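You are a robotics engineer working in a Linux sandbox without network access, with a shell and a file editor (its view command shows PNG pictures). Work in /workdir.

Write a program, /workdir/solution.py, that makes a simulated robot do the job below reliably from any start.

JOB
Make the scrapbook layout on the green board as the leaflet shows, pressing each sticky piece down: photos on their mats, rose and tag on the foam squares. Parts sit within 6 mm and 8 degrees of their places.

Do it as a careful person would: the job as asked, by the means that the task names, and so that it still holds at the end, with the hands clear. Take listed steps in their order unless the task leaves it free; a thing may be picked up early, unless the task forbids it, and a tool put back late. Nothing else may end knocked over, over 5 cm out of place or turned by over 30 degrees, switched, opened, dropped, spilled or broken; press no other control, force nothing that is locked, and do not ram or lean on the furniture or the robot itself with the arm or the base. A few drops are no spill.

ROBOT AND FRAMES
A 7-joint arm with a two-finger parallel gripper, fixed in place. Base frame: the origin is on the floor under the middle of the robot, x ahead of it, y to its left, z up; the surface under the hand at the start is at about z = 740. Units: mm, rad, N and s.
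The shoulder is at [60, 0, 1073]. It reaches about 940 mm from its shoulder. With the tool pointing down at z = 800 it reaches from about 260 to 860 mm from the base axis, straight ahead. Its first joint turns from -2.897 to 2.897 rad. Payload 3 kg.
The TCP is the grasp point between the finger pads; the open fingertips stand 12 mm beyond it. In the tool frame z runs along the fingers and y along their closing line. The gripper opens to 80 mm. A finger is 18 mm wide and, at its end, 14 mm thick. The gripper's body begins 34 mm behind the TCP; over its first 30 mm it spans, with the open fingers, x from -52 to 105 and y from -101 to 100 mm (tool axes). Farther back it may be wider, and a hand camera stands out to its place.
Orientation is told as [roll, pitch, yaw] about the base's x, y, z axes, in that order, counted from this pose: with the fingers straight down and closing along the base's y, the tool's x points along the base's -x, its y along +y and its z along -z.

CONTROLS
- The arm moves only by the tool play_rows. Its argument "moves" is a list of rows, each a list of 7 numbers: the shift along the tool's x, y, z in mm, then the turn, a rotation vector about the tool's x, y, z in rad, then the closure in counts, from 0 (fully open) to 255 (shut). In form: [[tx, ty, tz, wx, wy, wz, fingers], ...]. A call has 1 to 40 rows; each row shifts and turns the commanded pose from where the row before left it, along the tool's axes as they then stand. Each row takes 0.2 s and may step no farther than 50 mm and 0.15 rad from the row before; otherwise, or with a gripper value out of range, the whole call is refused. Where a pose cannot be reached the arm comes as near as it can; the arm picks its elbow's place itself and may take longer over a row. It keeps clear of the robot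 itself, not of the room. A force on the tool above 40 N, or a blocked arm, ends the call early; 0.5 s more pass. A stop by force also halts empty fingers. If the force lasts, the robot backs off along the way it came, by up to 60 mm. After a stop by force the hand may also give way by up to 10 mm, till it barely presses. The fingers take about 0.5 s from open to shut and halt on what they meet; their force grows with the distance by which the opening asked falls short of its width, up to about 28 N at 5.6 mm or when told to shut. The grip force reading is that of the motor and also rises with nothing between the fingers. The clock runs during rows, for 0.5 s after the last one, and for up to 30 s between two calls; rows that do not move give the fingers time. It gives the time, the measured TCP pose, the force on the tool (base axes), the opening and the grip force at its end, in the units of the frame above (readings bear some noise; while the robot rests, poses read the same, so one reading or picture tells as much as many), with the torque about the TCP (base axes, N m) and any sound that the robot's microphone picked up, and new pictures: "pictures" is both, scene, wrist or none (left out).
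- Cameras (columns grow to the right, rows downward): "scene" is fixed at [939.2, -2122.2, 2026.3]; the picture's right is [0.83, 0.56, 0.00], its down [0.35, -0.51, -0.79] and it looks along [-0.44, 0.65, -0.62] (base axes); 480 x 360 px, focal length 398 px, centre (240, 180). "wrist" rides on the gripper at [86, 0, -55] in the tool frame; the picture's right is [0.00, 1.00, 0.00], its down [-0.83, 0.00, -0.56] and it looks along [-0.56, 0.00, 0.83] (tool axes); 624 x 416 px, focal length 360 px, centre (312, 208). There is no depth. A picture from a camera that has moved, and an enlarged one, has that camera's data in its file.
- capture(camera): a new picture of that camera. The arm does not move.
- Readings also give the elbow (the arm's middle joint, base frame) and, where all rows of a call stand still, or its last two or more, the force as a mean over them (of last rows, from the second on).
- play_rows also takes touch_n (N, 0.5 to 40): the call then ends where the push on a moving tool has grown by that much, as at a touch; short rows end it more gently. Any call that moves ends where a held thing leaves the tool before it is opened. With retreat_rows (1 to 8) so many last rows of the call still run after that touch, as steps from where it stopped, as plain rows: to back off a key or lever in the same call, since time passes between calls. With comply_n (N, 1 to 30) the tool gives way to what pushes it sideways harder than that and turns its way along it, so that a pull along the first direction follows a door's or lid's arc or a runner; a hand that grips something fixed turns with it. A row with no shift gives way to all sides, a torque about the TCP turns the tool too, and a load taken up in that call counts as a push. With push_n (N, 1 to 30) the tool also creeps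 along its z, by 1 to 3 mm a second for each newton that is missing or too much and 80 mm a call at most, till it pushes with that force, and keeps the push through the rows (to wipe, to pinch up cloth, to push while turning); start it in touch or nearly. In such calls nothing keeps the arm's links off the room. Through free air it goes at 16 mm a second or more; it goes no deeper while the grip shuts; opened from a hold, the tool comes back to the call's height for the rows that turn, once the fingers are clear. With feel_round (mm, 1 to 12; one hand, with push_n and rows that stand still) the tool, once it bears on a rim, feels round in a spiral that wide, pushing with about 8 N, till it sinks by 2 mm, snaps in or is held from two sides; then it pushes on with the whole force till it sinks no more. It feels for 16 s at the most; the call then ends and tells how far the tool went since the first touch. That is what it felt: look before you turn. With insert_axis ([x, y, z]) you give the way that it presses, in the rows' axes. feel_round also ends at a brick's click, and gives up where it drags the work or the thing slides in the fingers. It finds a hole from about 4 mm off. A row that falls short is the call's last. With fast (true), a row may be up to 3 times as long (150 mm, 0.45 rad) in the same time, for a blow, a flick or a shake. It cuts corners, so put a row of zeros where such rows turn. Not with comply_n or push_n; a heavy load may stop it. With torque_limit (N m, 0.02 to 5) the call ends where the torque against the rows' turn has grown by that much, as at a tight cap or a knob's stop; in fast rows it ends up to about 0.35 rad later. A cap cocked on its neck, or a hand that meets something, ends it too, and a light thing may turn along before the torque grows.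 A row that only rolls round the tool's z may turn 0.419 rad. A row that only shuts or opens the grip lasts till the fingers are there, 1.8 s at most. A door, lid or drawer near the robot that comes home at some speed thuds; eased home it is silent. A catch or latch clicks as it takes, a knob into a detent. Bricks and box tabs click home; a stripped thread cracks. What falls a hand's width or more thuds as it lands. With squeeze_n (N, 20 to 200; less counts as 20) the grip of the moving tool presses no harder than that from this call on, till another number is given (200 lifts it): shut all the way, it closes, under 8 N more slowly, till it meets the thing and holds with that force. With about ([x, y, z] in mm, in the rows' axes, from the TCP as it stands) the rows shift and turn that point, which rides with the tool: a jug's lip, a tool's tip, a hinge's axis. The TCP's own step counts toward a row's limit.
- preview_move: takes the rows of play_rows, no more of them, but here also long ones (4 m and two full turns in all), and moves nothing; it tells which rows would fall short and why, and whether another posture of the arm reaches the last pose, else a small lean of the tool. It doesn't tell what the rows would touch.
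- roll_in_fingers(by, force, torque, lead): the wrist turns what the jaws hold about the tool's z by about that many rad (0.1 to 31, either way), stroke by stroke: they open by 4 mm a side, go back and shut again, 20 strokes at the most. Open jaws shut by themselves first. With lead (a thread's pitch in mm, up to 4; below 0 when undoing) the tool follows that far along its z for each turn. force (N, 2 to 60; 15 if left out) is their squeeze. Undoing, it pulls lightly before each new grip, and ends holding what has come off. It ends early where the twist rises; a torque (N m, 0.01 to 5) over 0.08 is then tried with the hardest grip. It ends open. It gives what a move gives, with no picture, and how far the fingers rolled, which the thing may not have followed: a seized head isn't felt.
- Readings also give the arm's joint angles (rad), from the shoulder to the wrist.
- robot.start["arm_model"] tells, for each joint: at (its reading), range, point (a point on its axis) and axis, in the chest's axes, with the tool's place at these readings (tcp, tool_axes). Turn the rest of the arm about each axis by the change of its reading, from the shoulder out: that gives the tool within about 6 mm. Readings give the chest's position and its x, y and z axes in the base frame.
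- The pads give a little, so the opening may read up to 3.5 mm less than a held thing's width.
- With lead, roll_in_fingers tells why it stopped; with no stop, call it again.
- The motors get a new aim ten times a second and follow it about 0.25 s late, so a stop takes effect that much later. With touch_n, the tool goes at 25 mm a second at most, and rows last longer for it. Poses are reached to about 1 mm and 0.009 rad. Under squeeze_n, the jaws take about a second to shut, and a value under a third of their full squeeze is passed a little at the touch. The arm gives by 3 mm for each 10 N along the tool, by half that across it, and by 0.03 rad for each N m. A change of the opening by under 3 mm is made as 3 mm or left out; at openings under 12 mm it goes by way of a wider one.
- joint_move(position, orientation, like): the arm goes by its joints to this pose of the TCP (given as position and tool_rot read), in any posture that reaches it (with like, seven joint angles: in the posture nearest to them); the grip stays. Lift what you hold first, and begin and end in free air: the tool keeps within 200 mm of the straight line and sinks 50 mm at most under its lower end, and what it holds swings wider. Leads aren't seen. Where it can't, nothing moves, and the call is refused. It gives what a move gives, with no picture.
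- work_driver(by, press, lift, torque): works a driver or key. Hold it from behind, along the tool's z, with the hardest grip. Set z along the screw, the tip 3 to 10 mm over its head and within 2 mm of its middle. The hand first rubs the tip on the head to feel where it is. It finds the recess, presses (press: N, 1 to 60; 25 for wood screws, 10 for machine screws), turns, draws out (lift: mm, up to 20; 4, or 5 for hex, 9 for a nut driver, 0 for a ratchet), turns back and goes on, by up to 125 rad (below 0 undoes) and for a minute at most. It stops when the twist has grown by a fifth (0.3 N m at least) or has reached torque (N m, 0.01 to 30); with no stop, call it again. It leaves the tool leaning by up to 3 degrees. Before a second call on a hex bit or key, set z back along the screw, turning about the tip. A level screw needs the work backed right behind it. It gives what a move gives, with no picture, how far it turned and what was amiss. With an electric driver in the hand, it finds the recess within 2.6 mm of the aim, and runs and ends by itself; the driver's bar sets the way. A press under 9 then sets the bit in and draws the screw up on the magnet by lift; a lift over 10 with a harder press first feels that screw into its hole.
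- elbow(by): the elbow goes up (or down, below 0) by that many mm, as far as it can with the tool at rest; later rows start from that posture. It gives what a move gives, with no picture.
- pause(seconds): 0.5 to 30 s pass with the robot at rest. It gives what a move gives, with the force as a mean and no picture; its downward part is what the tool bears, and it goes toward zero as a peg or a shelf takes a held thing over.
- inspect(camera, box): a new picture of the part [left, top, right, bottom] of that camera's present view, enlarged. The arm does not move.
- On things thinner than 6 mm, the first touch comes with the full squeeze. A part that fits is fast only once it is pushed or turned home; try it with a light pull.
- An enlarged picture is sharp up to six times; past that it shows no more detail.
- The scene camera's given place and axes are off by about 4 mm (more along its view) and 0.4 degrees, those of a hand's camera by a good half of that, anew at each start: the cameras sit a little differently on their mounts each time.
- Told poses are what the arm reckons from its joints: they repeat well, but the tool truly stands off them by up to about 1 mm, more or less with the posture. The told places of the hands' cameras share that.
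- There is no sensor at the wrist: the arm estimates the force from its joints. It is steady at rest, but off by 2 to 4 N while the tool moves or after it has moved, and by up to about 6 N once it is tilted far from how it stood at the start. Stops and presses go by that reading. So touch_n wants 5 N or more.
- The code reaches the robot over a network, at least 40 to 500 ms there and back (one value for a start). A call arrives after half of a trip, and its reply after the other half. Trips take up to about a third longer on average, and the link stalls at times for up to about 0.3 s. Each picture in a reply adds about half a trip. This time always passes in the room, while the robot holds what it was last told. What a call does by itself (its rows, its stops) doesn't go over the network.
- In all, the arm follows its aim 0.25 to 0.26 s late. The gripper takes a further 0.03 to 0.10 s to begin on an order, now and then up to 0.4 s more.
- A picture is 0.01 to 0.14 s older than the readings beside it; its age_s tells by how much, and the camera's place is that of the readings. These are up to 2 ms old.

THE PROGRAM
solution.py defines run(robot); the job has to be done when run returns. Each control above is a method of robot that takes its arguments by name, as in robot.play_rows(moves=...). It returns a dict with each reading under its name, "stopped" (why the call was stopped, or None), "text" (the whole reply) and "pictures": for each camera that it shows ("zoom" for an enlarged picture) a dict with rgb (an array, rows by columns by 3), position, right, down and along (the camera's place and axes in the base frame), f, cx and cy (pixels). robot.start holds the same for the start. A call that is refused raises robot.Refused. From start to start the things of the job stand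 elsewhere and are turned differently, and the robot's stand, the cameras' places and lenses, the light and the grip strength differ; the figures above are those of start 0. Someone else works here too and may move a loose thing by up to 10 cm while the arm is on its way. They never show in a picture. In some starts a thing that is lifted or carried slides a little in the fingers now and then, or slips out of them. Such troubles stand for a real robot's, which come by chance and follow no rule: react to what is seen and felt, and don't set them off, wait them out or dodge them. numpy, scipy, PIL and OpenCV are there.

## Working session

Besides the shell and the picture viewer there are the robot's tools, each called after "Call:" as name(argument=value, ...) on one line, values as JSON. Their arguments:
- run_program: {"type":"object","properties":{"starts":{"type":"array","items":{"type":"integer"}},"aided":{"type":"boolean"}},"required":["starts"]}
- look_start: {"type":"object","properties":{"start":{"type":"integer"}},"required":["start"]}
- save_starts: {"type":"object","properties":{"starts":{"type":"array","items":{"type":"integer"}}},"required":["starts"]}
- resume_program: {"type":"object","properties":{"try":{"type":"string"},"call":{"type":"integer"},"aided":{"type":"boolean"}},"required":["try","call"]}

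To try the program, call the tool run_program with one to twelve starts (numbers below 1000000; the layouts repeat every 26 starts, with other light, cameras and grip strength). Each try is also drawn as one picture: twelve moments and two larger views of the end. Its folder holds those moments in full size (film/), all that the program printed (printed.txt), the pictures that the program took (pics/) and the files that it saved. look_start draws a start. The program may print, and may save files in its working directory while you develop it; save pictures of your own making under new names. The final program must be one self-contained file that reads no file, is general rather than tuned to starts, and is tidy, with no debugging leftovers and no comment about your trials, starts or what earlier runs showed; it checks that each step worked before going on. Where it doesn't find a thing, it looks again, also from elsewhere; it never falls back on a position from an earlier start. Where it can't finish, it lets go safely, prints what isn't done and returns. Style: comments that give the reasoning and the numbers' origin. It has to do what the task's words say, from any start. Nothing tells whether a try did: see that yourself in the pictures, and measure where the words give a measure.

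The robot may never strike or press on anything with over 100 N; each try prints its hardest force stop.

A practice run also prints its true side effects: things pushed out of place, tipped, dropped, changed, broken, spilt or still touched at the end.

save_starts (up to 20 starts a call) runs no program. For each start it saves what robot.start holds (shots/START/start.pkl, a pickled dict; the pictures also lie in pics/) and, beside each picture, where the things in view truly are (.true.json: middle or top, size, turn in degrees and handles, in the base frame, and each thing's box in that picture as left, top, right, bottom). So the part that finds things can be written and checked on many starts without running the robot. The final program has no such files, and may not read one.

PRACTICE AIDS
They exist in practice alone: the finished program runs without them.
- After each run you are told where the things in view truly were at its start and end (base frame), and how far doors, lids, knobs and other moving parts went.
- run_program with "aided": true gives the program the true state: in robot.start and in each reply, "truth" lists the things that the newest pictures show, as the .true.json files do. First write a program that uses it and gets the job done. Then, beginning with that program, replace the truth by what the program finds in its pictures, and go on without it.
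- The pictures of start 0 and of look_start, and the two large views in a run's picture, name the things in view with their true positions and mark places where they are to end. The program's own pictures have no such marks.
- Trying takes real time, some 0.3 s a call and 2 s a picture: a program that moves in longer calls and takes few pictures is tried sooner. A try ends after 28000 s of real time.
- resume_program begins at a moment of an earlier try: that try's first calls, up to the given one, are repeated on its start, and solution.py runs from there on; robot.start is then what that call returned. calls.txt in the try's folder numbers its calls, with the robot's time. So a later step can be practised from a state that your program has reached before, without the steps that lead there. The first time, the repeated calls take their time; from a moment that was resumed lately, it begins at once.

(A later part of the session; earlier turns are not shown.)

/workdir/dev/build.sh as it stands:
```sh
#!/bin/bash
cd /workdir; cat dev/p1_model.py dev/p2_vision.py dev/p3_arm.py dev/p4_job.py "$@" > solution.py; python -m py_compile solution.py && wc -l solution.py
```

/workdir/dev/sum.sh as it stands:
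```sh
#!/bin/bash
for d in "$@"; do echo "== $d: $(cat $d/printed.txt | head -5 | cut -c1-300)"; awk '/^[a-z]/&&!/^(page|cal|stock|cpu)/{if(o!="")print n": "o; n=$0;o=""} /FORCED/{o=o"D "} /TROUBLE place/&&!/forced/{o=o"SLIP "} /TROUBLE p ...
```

Call:
run_program(starts=[203,301,306,312], aided=true)

```text
start 203: the program ran to its end; ended at 1275 s after 754 calls; force stops 0; side effects: none; picture: runs/025_start203/film.png
truly, at the start (base frame, mm): grey photo mat middle [570.0, 480.0, 754.0], turned -90.0 degrees; azalea photo middle [570.0, 375.0, 754.0], turned -90.0 degrees; red photo mat middle [465.0, 475.0, 754.0], turned -90.0 degrees; lake photo middle [370.0, 475.0, 754.0], turned -90.0 degrees; large foam square middle [365.0, -65.0, 755.0], turned -90.0 degrees; journaling tag middle [390.0, -175.0, 754.0], turned -90.0 degrees; leaf sprig middle [460.0, -90.0, 754.0], turned -90.0 degrees; letter p tile middle [595.0, -185.0, 754.0], turned -90.0 degrees; letter a tile middle [595.0, -50.0, 754.0], turned -90.0 degrees; letter r tile middle [505.0, -185.0, 754.0], turned -90.0 degrees; letter k tile middle [595.0, -118.0, 754.0], turned -90.0 degrees; facing page middle [480.0, 150.0, 747.0], turned -90.0 degrees; green project board middle [480.0, 150.0, 746.0], turned -90.0 degrees
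truly, at the end (base frame, mm): grey photo mat middle [442.0, 147.0, 748.0], turned -88.0 degrees; azalea photo middle [441.0, 147.0, 750.0], turned -88.0 degrees; red photo mat middle [406.0, 47.0, 748.0], turned -94.0 degrees; lake photo middle [406.0, 56.0, 750.0], turned -89.0 degrees; large foam square middle [469.0, 203.0, 750.0], turned -88.0 degrees; chipboard rose middle [470.0, 201.0, 753.0], turned -88.0 degrees; journaling tag middle [464.0, 58.0, 753.0], turned -89.0 degrees; leaf sprig middle [399.0, 212.0, 748.0], turned -90.0 degrees; letter p tile middle [529.0, 157.0, 749.0], turned -88.0 degrees; letter a tile middle [529.0, 115.0, 749.0], turned -89.0 degrees; letter r tile middle [530.0, 73.0, 749.0], turned -88.0 degrees; letter k tile middle [532.0, 30.0, 749.0], turned -88.0 degrees; facing page middle [486.0, 153.0, 747.0], turned -89.0 degrees; green project board middle [480.0, 150.0, 746.0], turned -90.0 degrees; scrapbook layout leaflet middle [787.0, 273.0, 873.0], turned -83.0 degrees
Not done: red mat (not seen on its place in the last look)

start 301: the program ran to its end; ended at 674 s after 509 calls; force stops 0; side effects: none; picture: runs/025_start301/film.png
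truly, at the start (base frame, mm): grey photo mat middle [134.0, 742.0, 754.0], turned -45.0 degrees; azalea photo middle [209.0, 668.0, 754.0], turned -45.0 degrees; red photo mat middle [64.0, 665.0, 754.0], turned -45.0 degrees; lake photo middle [-4.0, 598.0, 754.0], turned -45.0 degrees; large foam square middle [141.0, 587.0, 755.0], turned -45.0 degrees; chipboard rose middle [74.0, 527.0, 754.0], turned -45.0 degrees; journaling tag middle [470.0, 152.0, 754.0], turned -45.0 degrees; leaf sprig middle [460.0, 262.0, 754.0], turned -45.0 degrees; facing page middle [304.0, 445.0, 747.0], turned -45.0 degrees; green project board middle [304.0, 445.0, 746.0], turned -45.0 degrees
truly, at the end (base frame, mm): grey photo mat middle [276.0, 413.0, 748.0], turned -45.0 degrees; azalea photo middle [276.0, 412.0, 750.0], turned -45.0 degrees; red photo mat middle [312.0, 323.0, 748.0], turned -46.0 degrees; lake photo middle [311.0, 324.0, 750.0], turned -45.0 degrees; chipboard rose middle [258.0, 471.0, 753.0], turned -45.0 degrees; journaling tag middle [353.0, 363.0, 753.0], turned -44.0 degrees; leaf sprig middle [200.0, 430.0, 748.0], turned -45.0 degrees; letter p tile middle [331.0, 481.0, 749.0], turned -44.0 degrees; letter a tile middle [362.0, 450.0, 749.0], turned -45.0 degrees; letter r tile middle [391.0, 421.0, 749.0], turned -44.0 degrees; letter k tile middle [422.0, 389.0, 749.0], turned -45.0 degrees; facing page middle [304.0, 447.0, 747.0], turned -45.0 degrees; green project board middle [304.0, 446.0, 746.0], turned -45.0 degrees; scrapbook layout leaflet middle [453.0, 711.0, 873.0], turned -48.0 degrees
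All pieces are pressed down on their places.

start 306: the program ran to its end; ended at 903 s after 519 calls; force stops 0; side effects: none; picture: runs/025_start306/film.png
truly, at the start (base frame, mm): red photo mat middle [64.0, 735.0, 754.0], turned -45.0 degrees; large foam square middle [375.0, 283.0, 755.0], turned -45.0 degrees; journaling tag middle [470.0, 223.0, 754.0], turned -45.0 degrees; leaf sprig middle [460.0, 332.0, 754.0], turned -45.0 degrees; letter p tile middle [622.0, 361.0, 754.0], turned -45.0 degrees; letter a tile middle [527.0, 456.0, 754.0], turned -45.0 degrees; letter r tile middle [559.0, 297.0, 754.0], turned -45.0 degrees; letter k tile middle [575.0, 408.0, 754.0], turned -45.0 degrees
truly, at the end (base frame, mm): grey photo mat middle [276.0, 481.0, 748.0], turned -45.0 degrees; azalea photo middle [275.0, 482.0, 750.0], turned -45.0 degrees; red photo mat middle [312.0, 393.0, 748.0], turned -45.0 degrees; lake photo middle [312.0, 393.0, 750.0], turned -45.0 degrees; chipboard rose middle [258.0, 541.0, 753.0], turned -44.0 degrees; journaling tag middle [353.0, 432.0, 753.0], turned -44.0 degrees; leaf sprig middle [199.0, 499.0, 748.0], turned -45.0 degrees; letter p tile middle [332.0, 549.0, 749.0], turned -44.0 degrees; letter a tile middle [361.0, 520.0, 749.0], turned -45.0 degrees; letter r tile middle [391.0, 489.0, 749.0], turned -45.0 degrees; letter k tile middle [422.0, 459.0, 749.0], turned -48.0 degrees; facing page middle [304.0, 517.0, 747.0], turned -45.0 degrees; green project board middle [304.0, 516.0, 746.0], turned -45.0 degrees; scrapbook layout leaflet middle [523.0, 752.0, 873.0], turned -34.0 degrees
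All pieces are pressed down on their places.

start 312: the program ran to its end; ended at 728 s after 498 calls; force stops 0; side effects: none; picture: runs/025_start312/film.png
truly, at the start (base frame, mm): red photo mat middle [99.0, 629.0, 754.0], turned -45.0 degrees; large foam square middle [410.0, 177.0, 755.0], turned -45.0 degrees; journaling tag middle [506.0, 117.0, 754.0], turned -45.0 degrees; leaf sprig middle [495.0, 226.0, 754.0], turned -45.0 degrees; letter p tile middle [658.0, 255.0, 754.0], turned -45.0 degrees; letter a tile middle [562.0, 350.0, 754.0], turned -45.0 degrees; letter r tile middle [594.0, 191.0, 754.0], turned -45.0 degrees; letter k tile middle [610.0, 302.0, 754.0], turned -45.0 degrees; facing page middle [339.0, 410.0, 747.0], turned -45.0 degrees; green project board middle [339.0, 410.0, 746.0], turned -45.0 degrees; scrapbook layout leaflet middle [567.0, 632.0, 873.0], turned -51.0 degrees
truly, at the end (base frame, mm): grey photo mat middle [312.0, 376.0, 748.0], turned -45.0 degrees; azalea photo middle [312.0, 375.0, 750.0], turned -46.0 degrees; red photo mat middle [349.0, 286.0, 748.0], turned -45.0 degrees; lake photo middle [348.0, 286.0, 750.0], turned -45.0 degrees; chipboard rose middle [295.0, 434.0, 753.0], turned -44.0 degrees; journaling tag middle [389.0, 325.0, 753.0], turned -44.0 degrees; leaf sprig middle [236.0, 394.0, 748.0], turned -46.0 degrees; letter p tile middle [368.0, 444.0, 749.0], turned -45.0 degrees; letter a tile middle [398.0, 414.0, 749.0], turned -45.0 degrees; letter r tile middle [428.0, 383.0, 749.0], turned -44.0 degrees; letter k tile middle [459.0, 354.0, 749.0], turned -45.0 degrees; facing page middle [341.0, 411.0, 747.0], turned -45.0 degrees; green project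 board middle [339.0, 410.0, 746.0], turned -45.0 degrees; scrapbook layout leaflet middle [567.0, 632.0, 873.0], turned -51.0 degrees
All pieces are pressed down on their places.
```

```bash
cd /workdir && dev/sum.sh runs/025_*
```

```text
== runs/025_start203: Not done: red mat (not seen on its place in the last look)
red mat: D h t |lake photo: D h t AT x(theunderitcame) h t x(thedidnotkeep) h t x(thedidnotkeep) h t AT x(theunderitcame) h t AT x(theunderitcame) h t x(thedidnotkeep) h t x(thedidnotkeep) h t x(thedidnotkeep) h t AT x(theunderitcame) h t AT x(theunderitcame) h t x(thedidnotkeep) h t AT x(theunderitcame) h t x(thedidnotkeep) h t AF - h |azalea photo: D h - t |leaf sprig: D h t |letter P: D h - t |letter A: D h t |letter R: D h t |letter K: D h t |left foam square: D h t |rose: D h |PAGE before [-6.4 15.1 1.5 1.9]|END amiss ['red mat']|END red ma 10.6/-5, grey m 0.9/1, lake p 1.6/0, azalea 0.2/1, leaf s 1.5/-1, P 1.7/1, A 0.4/0, R 0.6/1, K 1.8/1, left f unseen, right  unseen, tag 2.4/0, rose 1.9/1|PAGE [-2.5 6.2 1.5 1.4] t 1252.1|END amiss ['red mat']|END red ma 10.6/-5, grey m 0.9/1, lake p 1.6/0, azalea 0.2/1, leaf s 1.5/-1, P 1.3/1, A 0.4/0, R 1.4/1, K 2.2/1, left f 0.3/1, right  144.6/1, tag 2.4/0, rose 1.9/1|PAGE [-2.9 5.9 1.5 1.6] t 1272.5|cpu 50.330499429|
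== runs/025_start301: All pieces are pressed down on their places.
lake photo: D h t AF |azalea photo: D h - t |leaf sprig: D h t x(thedidnotkeep) h - t |letter P: D h t |letter R: D h - t |left foam square: D h - t |right foam square: D h - t |tag: D h - t AF |PAGE before [-2.0 1.3 1.5 0.3]|END red ma 0.7/-1, grey m 1.4/0, lake p 2.1/0, azalea 0.5/0, leaf s 0.7/0, P 1.5/1, A 1.1/0, R 2.4/1, K 0.7/0, left f unseen, right  unseen, tag 1.3/1, rose 0.7/0|PAGE [-1.2 1.3 1.5 0.1] t 672.5|cpu 46.941232441000004|
== runs/025_start306: All pieces are pressed down on their places.
grey mat: D h t |lake photo: D h t AF |azalea photo: D h t |letter P: D h t AF |letter A: D h - t |letter R: D h t |letter K: D h t |left foam square: D h - t |right foam square: D h t |rose: D h x(thedidnotkeep) h - t AF |PAGE before [-1.2 1.7 1.5 0.2]|END red ma 0.7/0, grey m 0.7/0, lake p 0.7/0, azalea 0.8/0, leaf s 1.1/0, P 1.2/1, A 0.9/0, R 0.7/0, K 0.7/-3, left f unseen, right  unseen, tag 0.9/1, rose 0.7/1|PAGE [-0.4 0.0 1.5 0.1] t 899.5|cpu 39.719898324999996|
== runs/025_start312: All pieces are pressed down on their places.
grey mat: D h pg? - pg? t |lake photo: D h t x(thedidnotkeep) h t AF |azalea photo: D h t AF |leaf sprig: D h - t x(thedidnotkeep) h - t |letter P: D h - t |left foam square: D h t |tag: D h t |PAGE before [-0.0 1.2 1.5 0.4]|END red ma 0.7/0, grey m 0.8/0, lake p 1.6/0, azalea 1.0/-1, leaf s 0.3/-1, P 0.5/0, A 0.9/0, R 0.7/1, K 1.7/0, left f unseen, right  unseen, tag 1.2/1, rose 1.2/1|PAGE [0.5 1.3 1.5 0.3] t 725.6|cpu 43.151524724|
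```

```bash
cd /workdir && sed -n 1,70p runs/025_start203/log.txt | cut -c1-190
```

```text
page [479.5 149.1 744.8] -90.0 tint [-0.05 -0.02  0.05] t 2.3
cal z 747.9 [0.2 0.5 -1.1] err [-0.1 0.0 0.1] yaw 0.1 tilt 0/0
stock [('red mat', '[-323.0 -14.9 9.0 -0.4]'), ('grey mat', '[-328.1 89.3 9.0 -0.3]'), ('lake photo', '[-324.0 -109.5 9.0 -0.2]'), ('azalea photo', '[-223.8 89.6 9.0 0.3]'), ('leaf sprig', '
red mat
  see red mat True q 0.90 c 0.93 e 0.87 s 1.00 [-324.5 -14.7 9.0 0.2] err [0.4 -0.1 0.4] yaw 0.3 tilt 0/0 v [7]
  pick (1, 0) bite 4.0+0.0 w 58.0 open 70.0 tight False lean 0.00 [] t 47.7
  FORCED DROP at [86.2 -81.3 28.4 6.0]
  TROUBLE place forced gap 0.0 [72.3 -71.2 28.4 6.0]
  HUNT red mat
    page True e 0.79 s 0.48 [-0.1 0.3 1.5 0.1] err [-0.2 0.3 0.1] yaw 0.1 tilt 0/0
  see red mat True q 0.85 c 0.88 e 0.84 s 2.00 [85.4 -80.9 3.5 6.2] err [0.4 0.2 0.9] yaw 0.3 tilt 0/0 v [10, 11]
    page True e 0.81 s 0.53 [-0.2 0.4 1.5 0.0] err [-0.3 0.4 0.1] yaw 0.1 tilt 0/0
  pick (1, 0) bite 1.7+0.0 w 58.0 open 70.0 tight True lean 0.00 [] t 78.9
    grip e 0.70 gap 57.2 slid [-0.2 -0.7 0.0 -0.3 0.0] err [0.3 -1.0 0.6] yaw 0.2 tilt 0/0 v 13
    page True e 0.90 s 0.14 [-0.7 0.1 1.5 -0.1] err [-0.8 0.1 0.1] yaw 0.0 tilt 0/0
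  see red mat True q 0.89 c 0.92 e 0.86 s 1.00 [93.6 -81.2 3.5 0.5] err [0.6 -0.1 0.9] yaw 0.6 tilt 0/0 v [15]
    page True e 0.82 s 0.46 [-0.2 -0.1 1.5 0.0] err [-0.3 -0.1 0.1] yaw 0.1 tilt 0/0
  press miss [0.8 0.5] t 104.8
    F [2.6 1.0 18.8] d [-0.3 0.4 -0.6]
grey mat
  see grey mat True q 0.92 c 0.90 e 0.94 s 0.82 [-329.9 90.8 9.0 -0.2] err [-0.2 0.3 0.4] yaw -0.1 tilt 0/0 v [17]
  pick (0, 6) bite 4.0+0.0 w 58.0 open 70.0 tight False lean 0.00 [] t 119.4
    grip e 0.77 gap 57.2 slid [-0.4 -0.0 0.0 0.1 0.0] err [-0.3 0.1 0.2] yaw 0.0 tilt 0/0 v 19
    page True e 0.68 s 0.14 [0.2 1.1 1.5 -0.1] err [0.1 1.1 0.1] yaw -0.0 tilt 0/0
  see grey mat True q 0.83 c 0.90 e 0.76 s 1.00 [3.6 -44.4 3.5 -0.2] err [-1.5 -0.4 0.9] yaw -0.1 tilt 0/0 v [21]
    page True e 0.79 s 0.42 [-0.1 0.4 1.5 -0.1] err [-0.3 0.4 0.1] yaw -0.0 tilt 0/0
  press miss [1.3 0.1] t 138.4
    F [2.2 0.7 12.7] d [-0.1 1.0 -0.3]
lake photo
  see lake photo True q 0.83 c 0.72 e 0.95 s 1.00 [-325.0 -109.4 9.0 0.3] err [0.0 0.1 0.4] yaw 0.4 tilt 0/0 v [23]
  pick (1, 0) bite 4.0+0.0 w 50.0 open 62.0 tight False lean 0.00 [] t 152.6
  FORCED DROP at [85.3 -81.2 26.4 5.1]
  TROUBLE place forced gap 0.4 [64.1 -71.2 26.4 5.1]
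  HUNT lake photo
    page True e 0.79 s 0.42 [-0.2 0.3 1.5 -0.0] err [-0.3 0.3 0.1] yaw 0.1 tilt 0/0
  see lake photo True q 0.83 c 0.74 e 0.92 s 2.00 [84.0 -81.1 5.5 5.3] err [0.0 -0.0 0.9] yaw 0.4 tilt 0/0 v [26, 27]
    page True e 0.81 s 0.45 [-0.2 0.4 1.5 0.0] err [-0.3 0.4 0.1] yaw 0.1 tilt 0/0
  pick (1, 0) bite 1.7+0.0 w 50.0 open 62.0 tight True lean 0.00 ['red mat'] t 178.1
    ALONG True [('red mat', 'err [0.6 0.3 -19.1] yaw 0.6 tilt 0/0')] v 29
  TROUBLE pick the piece under it came along gap 49.1 dz -0.1
  HUNT lake photo
    page True e 0.81 s 0.47 [-0.4 0.4 1.5 0.1] err [-0.5 0.4 0.1] yaw 0.2 tilt 0/0
  see lake photo True q 0.80 c 0.70 e 0.91 s 2.00 [84.9 -81.2 5.5 5.3] err [-0.1 -0.1 0.9] yaw 0.4 tilt 0/0 v [32, 33]
    page True e 0.81 s 0.47 [-0.4 0.4 1.5 0.1] err [-0.5 0.4 0.1] yaw 0.2 tilt 0/0
  pick (1, 6) bite 1.7+-0.3 w 50.0 open 62.0 tight True lean 0.00 ['red mat'] t 216.3
  TROUBLE pick the fingers did not keep hold of it gap 0.0 dz 17.0
  HUNT lake photo
    page True e 0.82 s 0.44 [-0.3 -0.2 1.5 0.0] err [-0.5 0.8 0.1] yaw 0.1 tilt 0/0
  see lake photo True q 0.80 c 0.70 e 0.90 s 2.00 [84.9 -82.3 5.5 5.2] err [-0.1 -0.2 0.9] yaw 0.3 tilt 0/0 v [36, 37]
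    page True e 0.83 s 0.47 [-0.4 -0.1 1.5 -0.0] err [-0.5 0.9 0.1] yaw 0.1 tilt 0/0
  pick (1, -6) bite 1.7+-0.0 w 50.0 open 62.0 tight True lean 0.00 ['red mat'] t 249.8
  TROUBLE pick the fingers did not keep hold of it gap 14.3 dz 9.0
  HUNT lake photo
    page True e 0.82 s 0.45 [-0.6 0.8 1.5 0.2] err [0.3 0.8 0.1] yaw 0.2 tilt 0/0
  see lake photo True q 0.80 c 0.70 e 0.91 s 2.00 [84.9 -81.2 5.5 5.4] err [-0.1 -0.1 0.9] yaw 0.5 tilt 0/0 v [40, 41]
    page True e 0.82 s 0.46 [-0.6 0.7 1.5 0.2] err [0.3 0.7 0.1] yaw 0.3 tilt 0/0
  pick (3, 0) bite 1.7+0.2 w 50.0 open 62.0 tight True lean 0.00 ['red mat'] t 275.8
    ALONG True [('red mat', 'err [0.5 -0.1 -19.1] yaw -0.2 tilt 0/0')] v 43
  TROUBLE pick the piece under it came along gap 49.1 dz 0.2
  HUNT lake photo
    page True e 0.84 s 0.43 [-1.0 0.4 1.5 0.3] err [-0.1 -0.6 0.1] yaw 0.4 tilt 0/0
  see lake photo True q 0.79 c 0.69 e 0.91 s 2.00 [84.8 -80.5 5.5 5.6] err [-0.2 0.6 0.9] yaw 0.6 tilt 0/0 v [46, 47]
    page True e 0.84 s 0.43 [-1.0 0.4 1.5 0.3] err [-0.1 -0.6 0.1] yaw 0.4 tilt 0/0
  pick (1, 0) bite 1.7+-0.1 w 50.0 open 62.0 tight True lean 0.00 ['red mat'] t 314.6
    ALONG True [('red mat', 'err [0.2 -0.2 -20.1] yaw -0.1 tilt 0/0')] v 49
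  TROUBLE pick the piece under it came along gap 49.1 dz 1.3
  HUNT lake photo
    page True e 0.81 s 0.45 [-1.0 1.1 1.5 0.2] err [-0.1 0.1 0.1] yaw 0.3 tilt 0/0
  see lake photo True q 0.79 c 0.70 e 0.89 s 2.00 [85.1 -80.2 5.5 5.7] err [0.1 -0.1 0.9] yaw -0.2 tilt 0/0 v [52, 53]
    page True e 0.81 s 0.46 [-0.9 1.2 1.5 0.3] err [-0.1 0.2 0.1] yaw 0.4 tilt 0/0
```

```bash
cd /workdir && sed -i 's/^DROP=.*/DROP=0.0/' dev/log.py && dev/build.sh dev/log.py
```

```text
1359 solution.py
```

Call:
run_program(starts=[416,417,418,420,421,422,423,424,425,426,427,428], aided=true)

```text
start 416: the program ran to its end; ended at 390 s after 276 calls; force stops 0; side effects: none; picture: runs/026_start416/film.png
truly, at the start (base frame, mm): grey photo mat middle [170.0, 707.0, 754.0], turned -45.0 degrees; azalea photo middle [244.0, 633.0, 754.0], turned -45.0 degrees; red photo mat middle [99.0, 629.0, 754.0], turned -45.0 degrees; lake photo middle [32.0, 562.0, 754.0], turned -45.0 degrees; large foam square middle [410.0, 177.0, 755.0], turned -45.0 degrees; chipboard rose middle [110.0, 491.0, 754.0], turned -45.0 degrees; journaling tag middle [506.0, 117.0, 754.0], turned -45.0 degrees; leaf sprig middle [495.0, 226.0, 754.0], turned -45.0 degrees; letter p tile middle [658.0, 255.0, 754.0], turned -45.0 degrees; letter a tile middle [562.0, 350.0, 754.0], turned -45.0 degrees; letter r tile middle [594.0, 191.0, 754.0], turned -45.0 degrees; letter k tile middle [610.0, 302.0, 754.0], turned -45.0 degrees; facing page middle [339.0, 410.0, 747.0], turned -45.0 degrees; green project board middle [339.0, 410.0, 746.0], turned -45.0 degrees; scrapbook layout leaflet middle [567.0, 632.0, 873.0], turned -51.0 degrees
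truly, at the end (base frame, mm): grey photo mat middle [312.0, 377.0, 748.0], turned -45.0 degrees; azalea photo middle [311.0, 378.0, 750.0], turned -45.0 degrees; red photo mat middle [350.0, 286.0, 748.0], turned -45.0 degrees; lake photo middle [348.0, 286.0, 750.0], turned -46.0 degrees; chipboard rose middle [295.0, 435.0, 753.0], turned -45.0 degrees; journaling tag middle [388.0, 326.0, 753.0], turned -45.0 degrees; leaf sprig middle [235.0, 393.0, 748.0], turned -46.0 degrees; letter p tile middle [368.0, 445.0, 749.0], turned -45.0 degrees; letter a tile middle [398.0, 415.0, 749.0], turned -44.0 degrees; letter r tile middle [428.0, 385.0, 749.0], turned -45.0 degrees; letter k tile middle [459.0, 354.0, 749.0], turned -44.0 degrees; facing page middle [340.0, 412.0, 747.0], turned -45.0 degrees; green project board middle [339.0, 410.0, 746.0], turned -45.0 degrees; scrapbook layout leaflet middle [567.0, 632.0, 873.0], turned -51.0 degrees
All pieces are pressed down on their places.

start 417: the program ran to its end; ended at 418 s after 278 calls; force stops 0; side effects: none; picture: runs/026_start417/film.png
truly, at the start (base frame, mm): grey photo mat middle [170.0, 636.0, 754.0], turned -45.0 degrees; azalea photo middle [244.0, 562.0, 754.0], turned -45.0 degrees; red photo mat middle [99.0, 559.0, 754.0], turned -45.0 degrees; lake photo middle [32.0, 491.0, 754.0], turned -45.0 degrees; large foam square middle [177.0, 481.0, 755.0], turned -45.0 degrees; large foam square middle [410.0, 106.0, 755.0], turned -45.0 degrees; chipboard rose middle [110.0, 421.0, 754.0], turned -45.0 degrees; journaling tag middle [506.0, 46.0, 754.0], turned -45.0 degrees; leaf sprig middle [495.0, 156.0, 754.0], turned -45.0 degrees; letter p tile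 middle [658.0, 184.0, 754.0], turned -45.0 degrees; letter a tile middle [562.0, 279.0, 754.0], turned -45.0 degrees; letter r tile middle [594.0, 120.0, 754.0], turned -45.0 degrees; letter k tile middle [610.0, 231.0, 754.0], turned -45.0 degrees; facing page middle [339.0, 339.0, 747.0], turned -45.0 degrees; green project board middle [339.0, 339.0, 746.0], turned -45.0 degrees; scrapbook layout leaflet middle [515.0, 583.0, 873.0], turned -51.0 degrees
truly, at the end (base frame, mm): grey photo mat middle [312.0, 305.0, 748.0], turned -45.0 degrees; azalea photo middle [313.0, 305.0, 750.0], turned -44.0 degrees; red photo mat middle [350.0, 216.0, 748.0], turned -45.0 degrees; lake photo middle [350.0, 216.0, 750.0], turned -45.0 degrees; chipboard rose middle [295.0, 363.0, 753.0], turned -45.0 degrees; journaling tag middle [389.0, 255.0, 753.0], turned -44.0 degrees; leaf sprig middle [236.0, 323.0, 748.0], turned -45.0 degrees; letter p tile middle [369.0, 373.0, 749.0], turned -48.0 degrees; letter a tile middle [396.0, 342.0, 749.0], turned -46.0 degrees; letter r tile middle [427.0, 313.0, 749.0], turned -45.0 degrees; letter k tile middle [459.0, 283.0, 749.0], turned -44.0 degrees; facing page middle [341.0, 340.0, 747.0], turned -45.0 degrees; green project board middle [340.0, 339.0, 746.0], turned -45.0 degrees; scrapbook layout leaflet middle [515.0, 583.0, 873.0], turned -51.0 degrees
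All pieces are pressed down on their places.

start 418: the program ran to its end; ended at 433 s after 293 calls; force stops 0; side effects: none; picture: runs/026_start418/film.png
truly, at the start (base frame, mm): grey photo mat middle [670.0, 530.0, 754.0], turned -90.0 degrees; azalea photo middle [670.0, 425.0, 754.0], turned -90.0 degrees; red photo mat middle [565.0, 525.0, 754.0], turned -90.0 degrees; lake photo middle [470.0, 525.0, 754.0], turned -90.0 degrees; large foam square middle [565.0, 415.0, 755.0], turned -90.0 degrees; large foam square middle [465.0, -15.0, 755.0], turned -90.0 degrees; chipboard rose middle [475.0, 420.0, 754.0], turned -90.0 degrees; journaling tag middle [490.0, -125.0, 754.0], turned -90.0 degrees; leaf sprig middle [560.0, -40.0, 754.0], turned -90.0 degrees; letter p tile middle [695.0, -135.0, 754.0], turned -90.0 degrees; letter a tile middle [695.0, 0.0, 754.0], turned -90.0 degrees; letter r tile middle [605.0, -135.0, 754.0], turned -90.0 degrees; letter k tile middle [695.0, -68.0, 754.0], turned -90.0 degrees
truly, at the end (base frame, mm): grey photo mat middle [535.0, 196.0, 748.0], turned -90.0 degrees; azalea photo middle [537.0, 196.0, 750.0], turned -90.0 degrees; red photo mat middle [499.0, 106.0, 748.0], turned -90.0 degrees; lake photo middle [500.0, 106.0, 750.0], turned -90.0 degrees; chipboard rose middle [565.0, 250.0, 753.0], turned -89.0 degrees; journaling tag middle [553.0, 107.0, 753.0], turned -90.0 degrees; leaf sprig middle [495.0, 262.0, 748.0], turned -90.0 degrees; letter p tile middle [624.0, 205.0, 749.0], turned -90.0 degrees; letter a tile middle [623.0, 162.0, 749.0], turned -91.0 degrees; letter r tile middle [623.0, 119.0, 749.0], turned -90.0 degrees; letter k tile middle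 [624.0, 76.0, 749.0], turned -91.0 degrees; facing page middle [581.0, 201.0, 747.0], turned -90.0 degrees; green project board middle [580.0, 200.0, 746.0], turned -90.0 degrees; scrapbook layout leaflet middle [884.0, 322.0, 873.0], turned -87.0 degrees
All pieces are pressed down on their places.

start 420: the program ran to its end; ended at 506 s after 301 calls; force stops 0; side effects: none; picture: runs/026_start420/film.png
truly, at the start (base frame, mm): grey photo mat middle [570.0, 530.0, 754.0], turned -90.0 degrees; azalea photo middle [570.0, 425.0, 754.0], turned -90.0 degrees; red photo mat middle [465.0, 525.0, 754.0], turned -90.0 degrees; lake photo middle [370.0, 525.0, 754.0], turned -90.0 degrees; journaling tag middle [390.0, -125.0, 754.0], turned -90.0 degrees; leaf sprig middle [460.0, -40.0, 754.0], turned -90.0 degrees; letter p tile middle [595.0, -135.0, 754.0], turned -90.0 degrees; letter a tile middle [595.0, 0.0, 754.0], turned -90.0 degrees; letter r tile middle [505.0, -135.0, 754.0], turned -90.0 degrees; letter k tile middle [595.0, -68.0, 754.0], turned -90.0 degrees; facing page middle [480.0, 200.0, 747.0], turned -90.0 degrees; green project board middle [480.0, 200.0, 746.0], turned -90.0 degrees; scrapbook layout leaflet middle [781.0, 215.0, 873.0], turned -91.0 degrees
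truly, at the end (base frame, mm): grey photo mat middle [436.0, 197.0, 748.0], turned -90.0 degrees; azalea photo middle [436.0, 196.0, 750.0], turned -90.0 degrees; red photo mat middle [399.0, 107.0, 748.0], turned -90.0 degrees; lake photo middle [399.0, 107.0, 750.0], turned -90.0 degrees; chipboard rose middle [466.0, 252.0, 753.0], turned -90.0 degrees; journaling tag middle [454.0, 109.0, 753.0], turned -90.0 degrees; leaf sprig middle [396.0, 263.0, 748.0], turned -91.0 degrees; letter p tile middle [524.0, 205.0, 749.0], turned -92.0 degrees; letter a tile middle [524.0, 162.0, 749.0], turned -91.0 degrees; letter r tile middle [524.0, 121.0, 749.0], turned -91.0 degrees; letter k tile middle [525.0, 77.0, 749.0], turned -90.0 degrees; facing page middle [481.0, 202.0, 747.0], turned -90.0 degrees; green project board middle [480.0, 200.0, 746.0], turned -90.0 degrees; scrapbook layout leaflet middle [781.0, 215.0, 873.0], turned -91.0 degrees
All pieces are pressed down on their places.

start 421: the program ran to its end; ended at 460 s after 281 calls; force stops 0; side effects: none; picture: runs/026_start421/film.png
truly, at the start (base frame, mm): grey photo mat middle [170.0, 778.0, 754.0], turned -45.0 degrees; azalea photo middle [244.0, 704.0, 754.0], turned -45.0 degrees; red photo mat middle [99.0, 700.0, 754.0], turned -45.0 degrees; lake photo middle [32.0, 633.0, 754.0], turned -45.0 degrees; large foam square middle [410.0, 247.0, 755.0], turned -45.0 degrees; journaling tag middle [506.0, 187.0, 754.0], turned -45.0 degrees; leaf sprig middle [495.0, 297.0, 754.0], turned -45.0 degrees; letter p tile middle [658.0, 325.0, 754.0], turned -45.0 degrees; letter a tile middle [562.0, 421.0, 754.0], turned -45.0 degrees; letter r tile middle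 [594.0, 262.0, 754.0], turned -45.0 degrees; letter k tile middle [610.0, 373.0, 754.0], turned -45.0 degrees; facing page middle [339.0, 481.0, 747.0], turned -45.0 degrees; green project board middle [339.0, 481.0, 746.0], turned -45.0 degrees
truly, at the end (base frame, mm): grey photo mat middle [313.0, 446.0, 748.0], turned -45.0 degrees; azalea photo middle [312.0, 446.0, 750.0], turned -44.0 degrees; red photo mat middle [349.0, 357.0, 748.0], turned -45.0 degrees; lake photo middle [349.0, 357.0, 750.0], turned -45.0 degrees; chipboard rose middle [294.0, 504.0, 753.0], turned -45.0 degrees; journaling tag middle [389.0, 395.0, 753.0], turned -45.0 degrees; leaf sprig middle [236.0, 464.0, 748.0], turned -46.0 degrees; letter p tile middle [369.0, 514.0, 749.0], turned -44.0 degrees; letter a tile middle [399.0, 483.0, 749.0], turned -46.0 degrees; letter r tile middle [428.0, 454.0, 749.0], turned -45.0 degrees; letter k tile middle [459.0, 423.0, 749.0], turned -45.0 degrees; facing page middle [341.0, 481.0, 747.0], turned -45.0 degrees; green project board middle [339.0, 481.0, 746.0], turned -45.0 degrees; scrapbook layout leaflet middle [528.0, 763.0, 873.0], turned -41.0 degrees
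All pieces are pressed down on their places.

start 422: the program ran to its end; ended at 404 s after 278 calls; force stops 0; side effects: none; picture: runs/026_start422/film.png
truly, at the start (base frame, mm): grey photo mat middle [134.0, 813.0, 754.0], turned -45.0 degrees; azalea photo middle [209.0, 739.0, 754.0], turned -45.0 degrees; red photo mat middle [64.0, 735.0, 754.0], turned -45.0 degrees; lake photo middle [-4.0, 668.0, 754.0], turned -45.0 degrees; large foam square middle [141.0, 658.0, 755.0], turned -45.0 degrees; large foam square middle [375.0, 283.0, 755.0], turned -45.0 degrees; chipboard rose middle [74.0, 598.0, 754.0], turned -45.0 degrees; journaling tag middle [470.0, 223.0, 754.0], turned -45.0 degrees; leaf sprig middle [460.0, 332.0, 754.0], turned -45.0 degrees; letter p tile middle [622.0, 361.0, 754.0], turned -45.0 degrees; letter a tile middle [527.0, 456.0, 754.0], turned -45.0 degrees; letter r tile middle [559.0, 297.0, 754.0], turned -45.0 degrees; letter k tile middle [575.0, 408.0, 754.0], turned -45.0 degrees; facing page middle [304.0, 516.0, 747.0], turned -45.0 degrees; green project board middle [304.0, 516.0, 746.0], turned -45.0 degrees
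truly, at the end (base frame, mm): grey photo mat middle [276.0, 481.0, 748.0], turned -45.0 degrees; azalea photo middle [276.0, 481.0, 750.0], turned -44.0 degrees; red photo mat middle [312.0, 393.0, 748.0], turned -45.0 degrees; lake photo middle [312.0, 393.0, 750.0], turned -44.0 degrees; chipboard rose middle [258.0, 541.0, 753.0], turned -45.0 degrees; journaling tag middle [353.0, 432.0, 753.0], turned -45.0 degrees; leaf sprig middle [200.0, 500.0, 748.0], turned -45.0 degrees; letter p tile middle [332.0, 549.0, 749.0], turned -45.0 degrees; letter a tile middle [363.0, 520.0, 749.0], turned -46.0 degrees; letter r tile middle [393.0, 489.0, 749.0], turned -45.0 degrees; letter k tile middle [423.0, 459.0, 749.0], turned -45.0 degrees; facing page middle [304.0, 517.0, 747.0], turned -45.0 degrees; green project board middle [304.0, 516.0, 746.0], turned -45.0 degrees; scrapbook layout leaflet middle [551.0, 741.0, 873.0], turned -40.0 degrees
All pieces are pressed down on their places.

start 423: the program ran to its end; ended at 553 s after 323 calls; force stops 0; side effects: none; picture: runs/026_start423/film.png
truly, at the start (base frame, mm): grey photo mat middle [276.0, 742.0, 754.0], turned -45.0 degrees; azalea photo middle [350.0, 668.0, 754.0], turned -45.0 degrees; red photo mat middle [205.0, 665.0, 754.0], turned -45.0 degrees; large foam square middle [516.0, 212.0, 755.0], turned -45.0 degrees; journaling tag middle [612.0, 152.0, 754.0], turned -45.0 degrees; leaf sprig middle [601.0, 262.0, 754.0], turned -45.0 degrees; letter p tile middle [764.0, 290.0, 754.0], turned -45.0 degrees; letter a tile middle [668.0, 385.0, 754.0], turned -45.0 degrees; letter r tile middle [700.0, 226.0, 754.0], turned -45.0 degrees; letter k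 tile middle [716.0, 337.0, 754.0], turned -45.0 degrees; facing page middle [445.0, 445.0, 747.0], turned -45.0 degrees; green project board middle [445.0, 445.0, 746.0], turned -45.0 degrees; scrapbook layout leaflet middle [721.0, 635.0, 873.0], turned -29.0 degrees
truly, at the end (base frame, mm): grey photo mat middle [419.0, 412.0, 748.0], turned -45.0 degrees; azalea photo middle [419.0, 411.0, 750.0], turned -45.0 degrees; red photo mat middle [456.0, 322.0, 748.0], turned -45.0 degrees; lake photo middle [456.0, 322.0, 750.0], turned -45.0 degrees; chipboard rose middle [401.0, 470.0, 754.0], turned -44.0 degrees; journaling tag middle [494.0, 362.0, 753.0], turned -45.0 degrees; leaf sprig middle [341.0, 428.0, 748.0], turned -46.0 degrees; letter p tile middle [473.0, 480.0, 749.0], turned -45.0 degrees; letter a tile middle [504.0, 450.0, 749.0], turned -45.0 degrees; letter r tile middle [534.0, 418.0, 749.0], turned -47.0 degrees; letter k tile middle [565.0, 389.0, 749.0], turned -45.0 degrees; facing page middle [447.0, 447.0, 747.0], turned -45.0 degrees; green project board middle [446.0, 446.0, 746.0], turned -45.0 degrees; scrapbook layout leaflet middle [721.0, 635.0, 873.0], turned -29.0 degrees
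All pieces are pressed down on their places.

start 424: the program ran to its end; ended at 544 s after 372 calls; force stops 0; side effects: none; picture: runs/026_start424/film.png
truly, at the start (base frame, mm): grey photo mat middle [620.0, 480.0, 754.0], turned -90.0 degrees; azalea photo middle [620.0, 375.0, 754.0], turned -90.0 degrees; red photo mat middle [515.0, 475.0, 754.0], turned -90.0 degrees; lake photo middle [420.0, 475.0, 754.0], turned -90.0 degrees; large foam square middle [515.0, 365.0, 755.0], turned -90.0 degrees; large foam square middle [415.0, -65.0, 755.0], turned -90.0 degrees; chipboard rose middle [425.0, 370.0, 754.0], turned -90.0 degrees; journaling tag middle [440.0, -175.0, 754.0], turned -90.0 degrees; leaf sprig middle [510.0, -90.0, 754.0], turned -90.0 degrees; letter p tile middle [645.0, -185.0, 754.0], turned -90.0 degrees; letter a tile middle [645.0, -50.0, 754.0], turned -90.0 degrees; letter r tile middle [555.0, -185.0, 754.0], turned -90.0 degrees; letter k tile middle [645.0, -118.0, 754.0], turned -90.0 degrees; facing page middle [530.0, 150.0, 747.0], turned -90.0 degrees; green project board middle [530.0, 150.0, 746.0], turned -90.0 degrees; scrapbook layout leaflet middle [863.0, 235.0, 873.0], turned -83.0 degrees
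truly, at the end (base frame, mm): grey photo mat middle [487.0, 145.0, 748.0], turned -91.0 degrees; azalea photo middle [488.0, 146.0, 750.0], turned -90.0 degrees; red photo mat middle [450.0, 56.0, 748.0], turned -90.0 degrees; lake photo middle [450.0, 57.0, 750.0], turned -90.0 degrees; chipboard rose middle [517.0, 201.0, 753.0], turned -90.0 degrees; journaling tag middle [508.0, 56.0, 753.0], turned -90.0 degrees; leaf sprig middle [448.0, 213.0, 748.0], turned -91.0 degrees; letter p tile middle [576.0, 154.0, 749.0], turned -92.0 degrees; letter a tile middle [575.0, 113.0, 749.0], turned -90.0 degrees; letter r tile middle [574.0, 69.0, 749.0], turned -90.0 degrees; letter k tile middle [575.0, 25.0, 749.0], turned -91.0 degrees; facing page middle [533.0, 151.0, 747.0], turned -90.0 degrees; green project board middle [530.0, 150.0, 746.0], turned -90.0 degrees; scrapbook layout leaflet middle [863.0, 235.0, 873.0], turned -83.0 degrees
All pieces are pressed down on their places.

start 425: the program ran to its end; ended at 409 s after 283 calls; force stops 0; side effects: none; picture: runs/026_start425/film.png
truly, at the start (base frame, mm): grey photo mat middle [276.0, 742.0, 754.0], turned -45.0 degrees; azalea photo middle [350.0, 668.0, 754.0], turned -45.0 degrees; red photo mat middle [205.0, 665.0, 754.0], turned -45.0 degrees; lake photo middle [138.0, 598.0, 754.0], turned -45.0 degrees; large foam square middle [283.0, 587.0, 755.0], turned -45.0 degrees; large foam square middle [516.0, 212.0, 755.0], turned -45.0 degrees; chipboard rose middle [216.0, 527.0, 754.0], turned -45.0 degrees; journaling tag middle [612.0, 152.0, 754.0], turned -45.0 degrees; leaf sprig middle [601.0, 262.0, 754.0], turned -45.0 degrees; letter p tile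 middle [764.0, 290.0, 754.0], turned -45.0 degrees; letter a tile middle [668.0, 385.0, 754.0], turned -45.0 degrees; letter k tile middle [716.0, 337.0, 754.0], turned -45.0 degrees; facing page middle [445.0, 445.0, 747.0], turned -45.0 degrees; green project board middle [445.0, 445.0, 746.0], turned -45.0 degrees
truly, at the end (base frame, mm): grey photo mat middle [418.0, 412.0, 748.0], turned -45.0 degrees; azalea photo middle [418.0, 413.0, 750.0], turned -45.0 degrees; red photo mat middle [455.0, 323.0, 748.0], turned -44.0 degrees; lake photo middle [456.0, 323.0, 750.0], turned -45.0 degrees; chipboard rose middle [401.0, 471.0, 753.0], turned -45.0 degrees; journaling tag middle [494.0, 362.0, 753.0], turned -45.0 degrees; leaf sprig middle [343.0, 430.0, 748.0], turned -46.0 degrees; letter p tile middle [475.0, 480.0, 749.0], turned -46.0 degrees; letter a tile middle [505.0, 449.0, 749.0], turned -46.0 degrees; letter r tile middle [533.0, 420.0, 749.0], turned -45.0 degrees; letter k tile middle [565.0, 389.0, 749.0], turned -46.0 degrees; facing page middle [447.0, 447.0, 747.0], turned -45.0 degrees; green project board middle [446.0, 446.0, 746.0], turned -45.0 degrees; scrapbook layout leaflet middle [621.0, 717.0, 873.0], turned -45.0 degrees
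All pieces are pressed down on their places.

start 426: the program ran to its end; ended at 396 s after 276 calls; force stops 0; side effects: none; picture: runs/026_start426/film.png
truly, at the start (base frame, mm): grey photo mat middle [240.0, 778.0, 754.0], turned -45.0 degrees; azalea photo middle [315.0, 704.0, 754.0], turned -45.0 degrees; red photo mat middle [170.0, 700.0, 754.0], turned -45.0 degrees; lake photo middle [103.0, 633.0, 754.0], turned -45.0 degrees; large foam square middle [247.0, 622.0, 755.0], turned -45.0 degrees; large foam square middle [481.0, 247.0, 755.0], turned -45.0 degrees; journaling tag middle [576.0, 187.0, 754.0], turned -45.0 degrees; leaf sprig middle [566.0, 297.0, 754.0], turned -45.0 degrees; letter p tile middle [728.0, 325.0, 754.0], turned -45.0 degrees; letter a tile middle [633.0, 421.0, 754.0], turned -45.0 degrees; letter r tile middle [665.0, 262.0, 754.0], turned -45.0 degrees; letter k tile middle [681.0, 373.0, 754.0], turned -45.0 degrees; facing page middle [410.0, 481.0, 747.0], turned -45.0 degrees; green project board middle [410.0, 481.0, 746.0], turned -45.0 degrees
truly, at the end (base frame, mm): grey photo mat middle [383.0, 445.0, 748.0], turned -45.0 degrees; azalea photo middle [384.0, 446.0, 750.0], turned -45.0 degrees; red photo mat middle [420.0, 357.0, 748.0], turned -45.0 degrees; lake photo middle [421.0, 356.0, 750.0], turned -45.0 degrees; chipboard rose middle [365.0, 505.0, 753.0], turned -45.0 degrees; journaling tag middle [460.0, 397.0, 753.0], turned -45.0 degrees; leaf sprig middle [307.0, 463.0, 748.0], turned -46.0 degrees; letter p tile middle [438.0, 515.0, 749.0], turned -45.0 degrees; letter a tile middle [469.0, 484.0, 749.0], turned -44.0 degrees; letter r tile middle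 [499.0, 454.0, 749.0], turned -45.0 degrees; letter k tile middle [529.0, 423.0, 749.0], turned -45.0 degrees; facing page middle [411.0, 481.0, 747.0], turned -45.0 degrees; green project board middle [410.0, 481.0, 746.0], turned -45.0 degrees; scrapbook layout leaflet middle [540.0, 772.0, 873.0], turned -46.0 degrees
All pieces are pressed down on their places.

start 427: the program ran to its end; ended at 463 s after 282 calls; force stops 0; side effects: none; picture: runs/026_start427/film.png
truly, at the start (base frame, mm): grey photo mat middle [276.0, 742.0, 754.0], turned -45.0 degrees; azalea photo middle [350.0, 668.0, 754.0], turned -45.0 degrees; red photo mat middle [205.0, 665.0, 754.0], turned -45.0 degrees; lake photo middle [138.0, 598.0, 754.0], turned -45.0 degrees; large foam square middle [283.0, 587.0, 755.0], turned -45.0 degrees; large foam square middle [516.0, 212.0, 755.0], turned -45.0 degrees; chipboard rose middle [216.0, 527.0, 754.0], turned -45.0 degrees; journaling tag middle [612.0, 152.0, 754.0], turned -45.0 degrees; leaf sprig middle [601.0, 262.0, 754.0], turned -45.0 degrees; letter p tile middle [764.0, 290.0, 754.0], turned -45.0 degrees; letter a tile middle [668.0, 385.0, 754.0], turned -45.0 degrees; letter r tile middle [700.0, 226.0, 754.0], turned -45.0 degrees; letter k tile middle [716.0, 337.0, 754.0], turned -45.0 degrees
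truly, at the end (base frame, mm): grey photo mat middle [418.0, 411.0, 748.0], turned -45.0 degrees; azalea photo middle [418.0, 412.0, 750.0], turned -44.0 degrees; red photo mat middle [454.0, 322.0, 748.0], turned -45.0 degrees; lake photo middle [454.0, 322.0, 750.0], turned -45.0 degrees; chipboard rose middle [401.0, 472.0, 753.0], turned -45.0 degrees; journaling tag middle [495.0, 362.0, 753.0], turned -45.0 degrees; leaf sprig middle [342.0, 430.0, 748.0], turned -45.0 degrees; letter p tile middle [473.0, 479.0, 749.0], turned -44.0 degrees; letter a tile middle [504.0, 450.0, 749.0], turned -46.0 degrees; letter r tile middle [534.0, 420.0, 749.0], turned -45.0 degrees; letter k tile middle [565.0, 389.0, 749.0], turned -45.0 degrees; facing page middle [446.0, 447.0, 747.0], turned -45.0 degrees; green project board middle [446.0, 446.0, 746.0], turned -45.0 degrees; scrapbook layout leaflet middle [708.0, 617.0, 873.0], turned -53.0 degrees
All pieces are pressed down on their places.

start 428: the program ran to its end; ended at 480 s after 281 calls; force stops 0; side effects: none; picture: runs/026_start428/film.png
truly, at the start (base frame, mm): grey photo mat middle [570.0, 430.0, 754.0], turned -90.0 degrees; azalea photo middle [570.0, 325.0, 754.0], turned -90.0 degrees; red photo mat middle [465.0, 425.0, 754.0], turned -90.0 degrees; lake photo middle [370.0, 425.0, 754.0], turned -90.0 degrees; large foam square middle [465.0, 315.0, 755.0], turned -90.0 degrees; chipboard rose middle [375.0, 320.0, 754.0], turned -90.0 degrees; journaling tag middle [390.0, -225.0, 754.0], turned -90.0 degrees
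truly, at the end (base frame, mm): grey photo mat middle [438.0, 95.0, 748.0], turned -90.0 degrees; azalea photo middle [437.0, 96.0, 750.0], turned -90.0 degrees; red photo mat middle [400.0, 4.0, 748.0], turned -90.0 degrees; lake photo middle [400.0, 6.0, 750.0], turned -90.0 degrees; chipboard rose middle [466.0, 151.0, 753.0], turned -90.0 degrees; journaling tag middle [457.0, 5.0, 753.0], turned -90.0 degrees; leaf sprig middle [396.0, 162.0, 748.0], turned -91.0 degrees; letter p tile middle [525.0, 104.0, 749.0], turned -92.0 degrees; letter a tile middle [525.0, 61.0, 749.0], turned -90.0 degrees; letter r tile middle [525.0, 19.0, 749.0], turned -90.0 degrees; letter k tile middle [525.0, -25.0, 749.0], turned -90.0 degrees; facing page middle [482.0, 101.0, 747.0], turned -90.0 degrees; green project board middle [480.0, 100.0, 746.0], turned -90.0 degrees; scrapbook layout leaflet middle [773.0, 211.0, 873.0], turned -95.0 degrees
All pieces are pressed down on their places.
```

```bash
cd /workdir; dev/sum.sh runs/026_* | sed 's/All pieces are pressed down on their places./OK/; s/left f unseen, right  unseen, //; s/|cpu.*//' | cut -c1-420
```

```text
== runs/026_start416: OK
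PAGE before [-0.9 1.8 1.5 0.2]|END red ma 2.2/0, grey m 0.5/0, lake p 1.6/-1, azalea 1.5/0, leaf s 2.1/-1, P 1.2/0, A 1.1/1, R 1.3/0, K 1.1/1, tag 1.2/0, rose 2.0/0|PAGE [-0.6 1.7 1.5 0.1] t 387.6
== runs/026_start417: OK
PAGE before [0.0 1.9 1.5 0.3]|END red ma 0.7/0, grey m 0.8/0, lake p 0.7/0, azalea 0.5/1, leaf s 0.3/0, P 1.2/-3, A 2.3/-1, R 2.1/0, K 1.7/1, left f 0.7/1, right  143.9/1, tag 0.2/1, rose 1.2/0|PAGE [-0.1 1.4 1.5 0.2] t 416.2
== runs/026_start418: OK
PAGE before [-1.5 1.4 1.5 0.2]|END red ma 1.0/0, grey m 1.0/0, lake p 1.4/0, azalea 1.0/0, leaf s 1.0/0, P 1.0/0, A 0.0/-1, R 0.0/0, K 1.0/-1, left f 2.0/0, right  142.4/0, tag 2.0/0, rose 1.0/1|PAGE [-1.3 0.5 1.5 0.3] t 430.9
== runs/026_start420: OK
right foam square: SLIP h - t |tag: SLIP h |PAGE before [-2.1 1.2 1.5 0.1]|END red ma 1.0/0, grey m 0.0/0, lake p 1.0/0, azalea 1.0/0, leaf s 1.4/-1, P 1.4/-2, A 1.4/-1, R 1.4/-1, K 2.0/0, tag 1.4/0, rose 1.0/0|PAGE [-2.2 1.5 1.5 0.2] t 503.6
== runs/026_start421: OK
letter P: SLIP h |PAGE before [0.6 1.1 1.5 0.2]|END red ma 0.7/0, grey m 0.5/0, lake p 0.7/0, azalea 0.8/1, leaf s 0.3/-1, P 1.2/1, A 0.7/-1, R 1.5/0, K 0.7/0, tag 1.2/0, rose 1.1/0|PAGE [0.2 1.2 1.5 0.1] t 457.2
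== runs/026_start422: OK
PAGE before [-0.9 1.7 1.5 0.4]|END red ma 0.7/0, grey m 0.7/0, lake p 0.7/1, azalea 0.7/1, leaf s 0.7/0, P 1.2/0, A 1.9/-1, R 1.3/0, K 1.1/0, tag 0.9/0, rose 0.7/0|PAGE [-0.8 1.1 1.5 0.1] t 401.7
== runs/026_start423: OK
letter P: SLIP h - t |letter R: SLIP h - |PAGE before [-1.0 1.6 1.5 0.2]|END red ma 0.8/0, grey m 0.5/0, lake p 0.8/0, azalea 0.7/0, leaf s 2.4/-1, P 1.0/0, A 0.9/0, R 1.0/-2, K 0.7/0, tag 1.1/0, rose 1.2/1|PAGE [0.2 2.2 1.5 0.2] t 550.7
== runs/026_start424: OK
red mat: SLIP h - t |grey mat: SLIP h - |azalea photo: h |left foam square: - h t AF |PAGE before [-0.7 5.8 1.5 -0.1]|END red ma 1.4/0, grey m 1.4/-1, lake p 1.0/0, azalea 0.0/0, leaf s 1.0/-1, P 1.4/-2, A 1.0/0, R 1.0/0, K 1.0/-1, tag 1.4/0, rose 0.0/0|PAGE [-1.0 2.3 1.5 -0.2] t 541.8
== runs/026_start425: OK
PAGE before [-0.1 2.2 1.5 0.1]|END red ma 0.7/1, grey m 0.8/0, lake p 0.7/0, azalea 1.5/0, leaf s 0.7/-1, P 1.2/-1, A 0.7/-1, R 2.1/0, K 0.7/-1, tag 1.1/0, rose 0.7/0|PAGE [0.0 2.0 1.5 0.2] t 406.8
== runs/026_start426: OK
PAGE before [0.2 1.2 1.5 0.4]|END red ma 0.7/0, grey m 0.7/0, lake p 1.6/0, azalea 1.3/0, leaf s 1.2/-1, P 1.5/0, A 1.1/1, R 1.3/0, K 0.7/0, tag 1.3/0, rose 0.7/0|PAGE [0.5 1.1 1.5 0.2] t 393.8
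== runs/026_start427: OK
PAGE before [-0.8 1.9 1.5 0.1]|END red ma 0.7/0, grey m 0.7/0, lake p 0.7/0, azalea 0.5/1, leaf s 0.7/0, P 0.5/1, A 1.1/-1, R 1.3/0, K 1.1/0, left f 0.7/0, right  1.5/0, tag 0.9/0, rose 1.9/0|PAGE [-0.0 1.4 1.5 0.2] t 460.6
== runs/026_start428: OK
PAGE before [-0.2 2.0 1.5 0.0]|END red ma 3.0/0, grey m 1.4/0, lake p 1.0/0, azalea 0.0/0, leaf s 1.0/-1, P 1.4/-2, A 1.4/0, R 1.0/0, K 1.4/0, tag 2.2/0, rose 0.0/0|PAGE [-0.1 1.6 1.5 0.2] t 477.2
```

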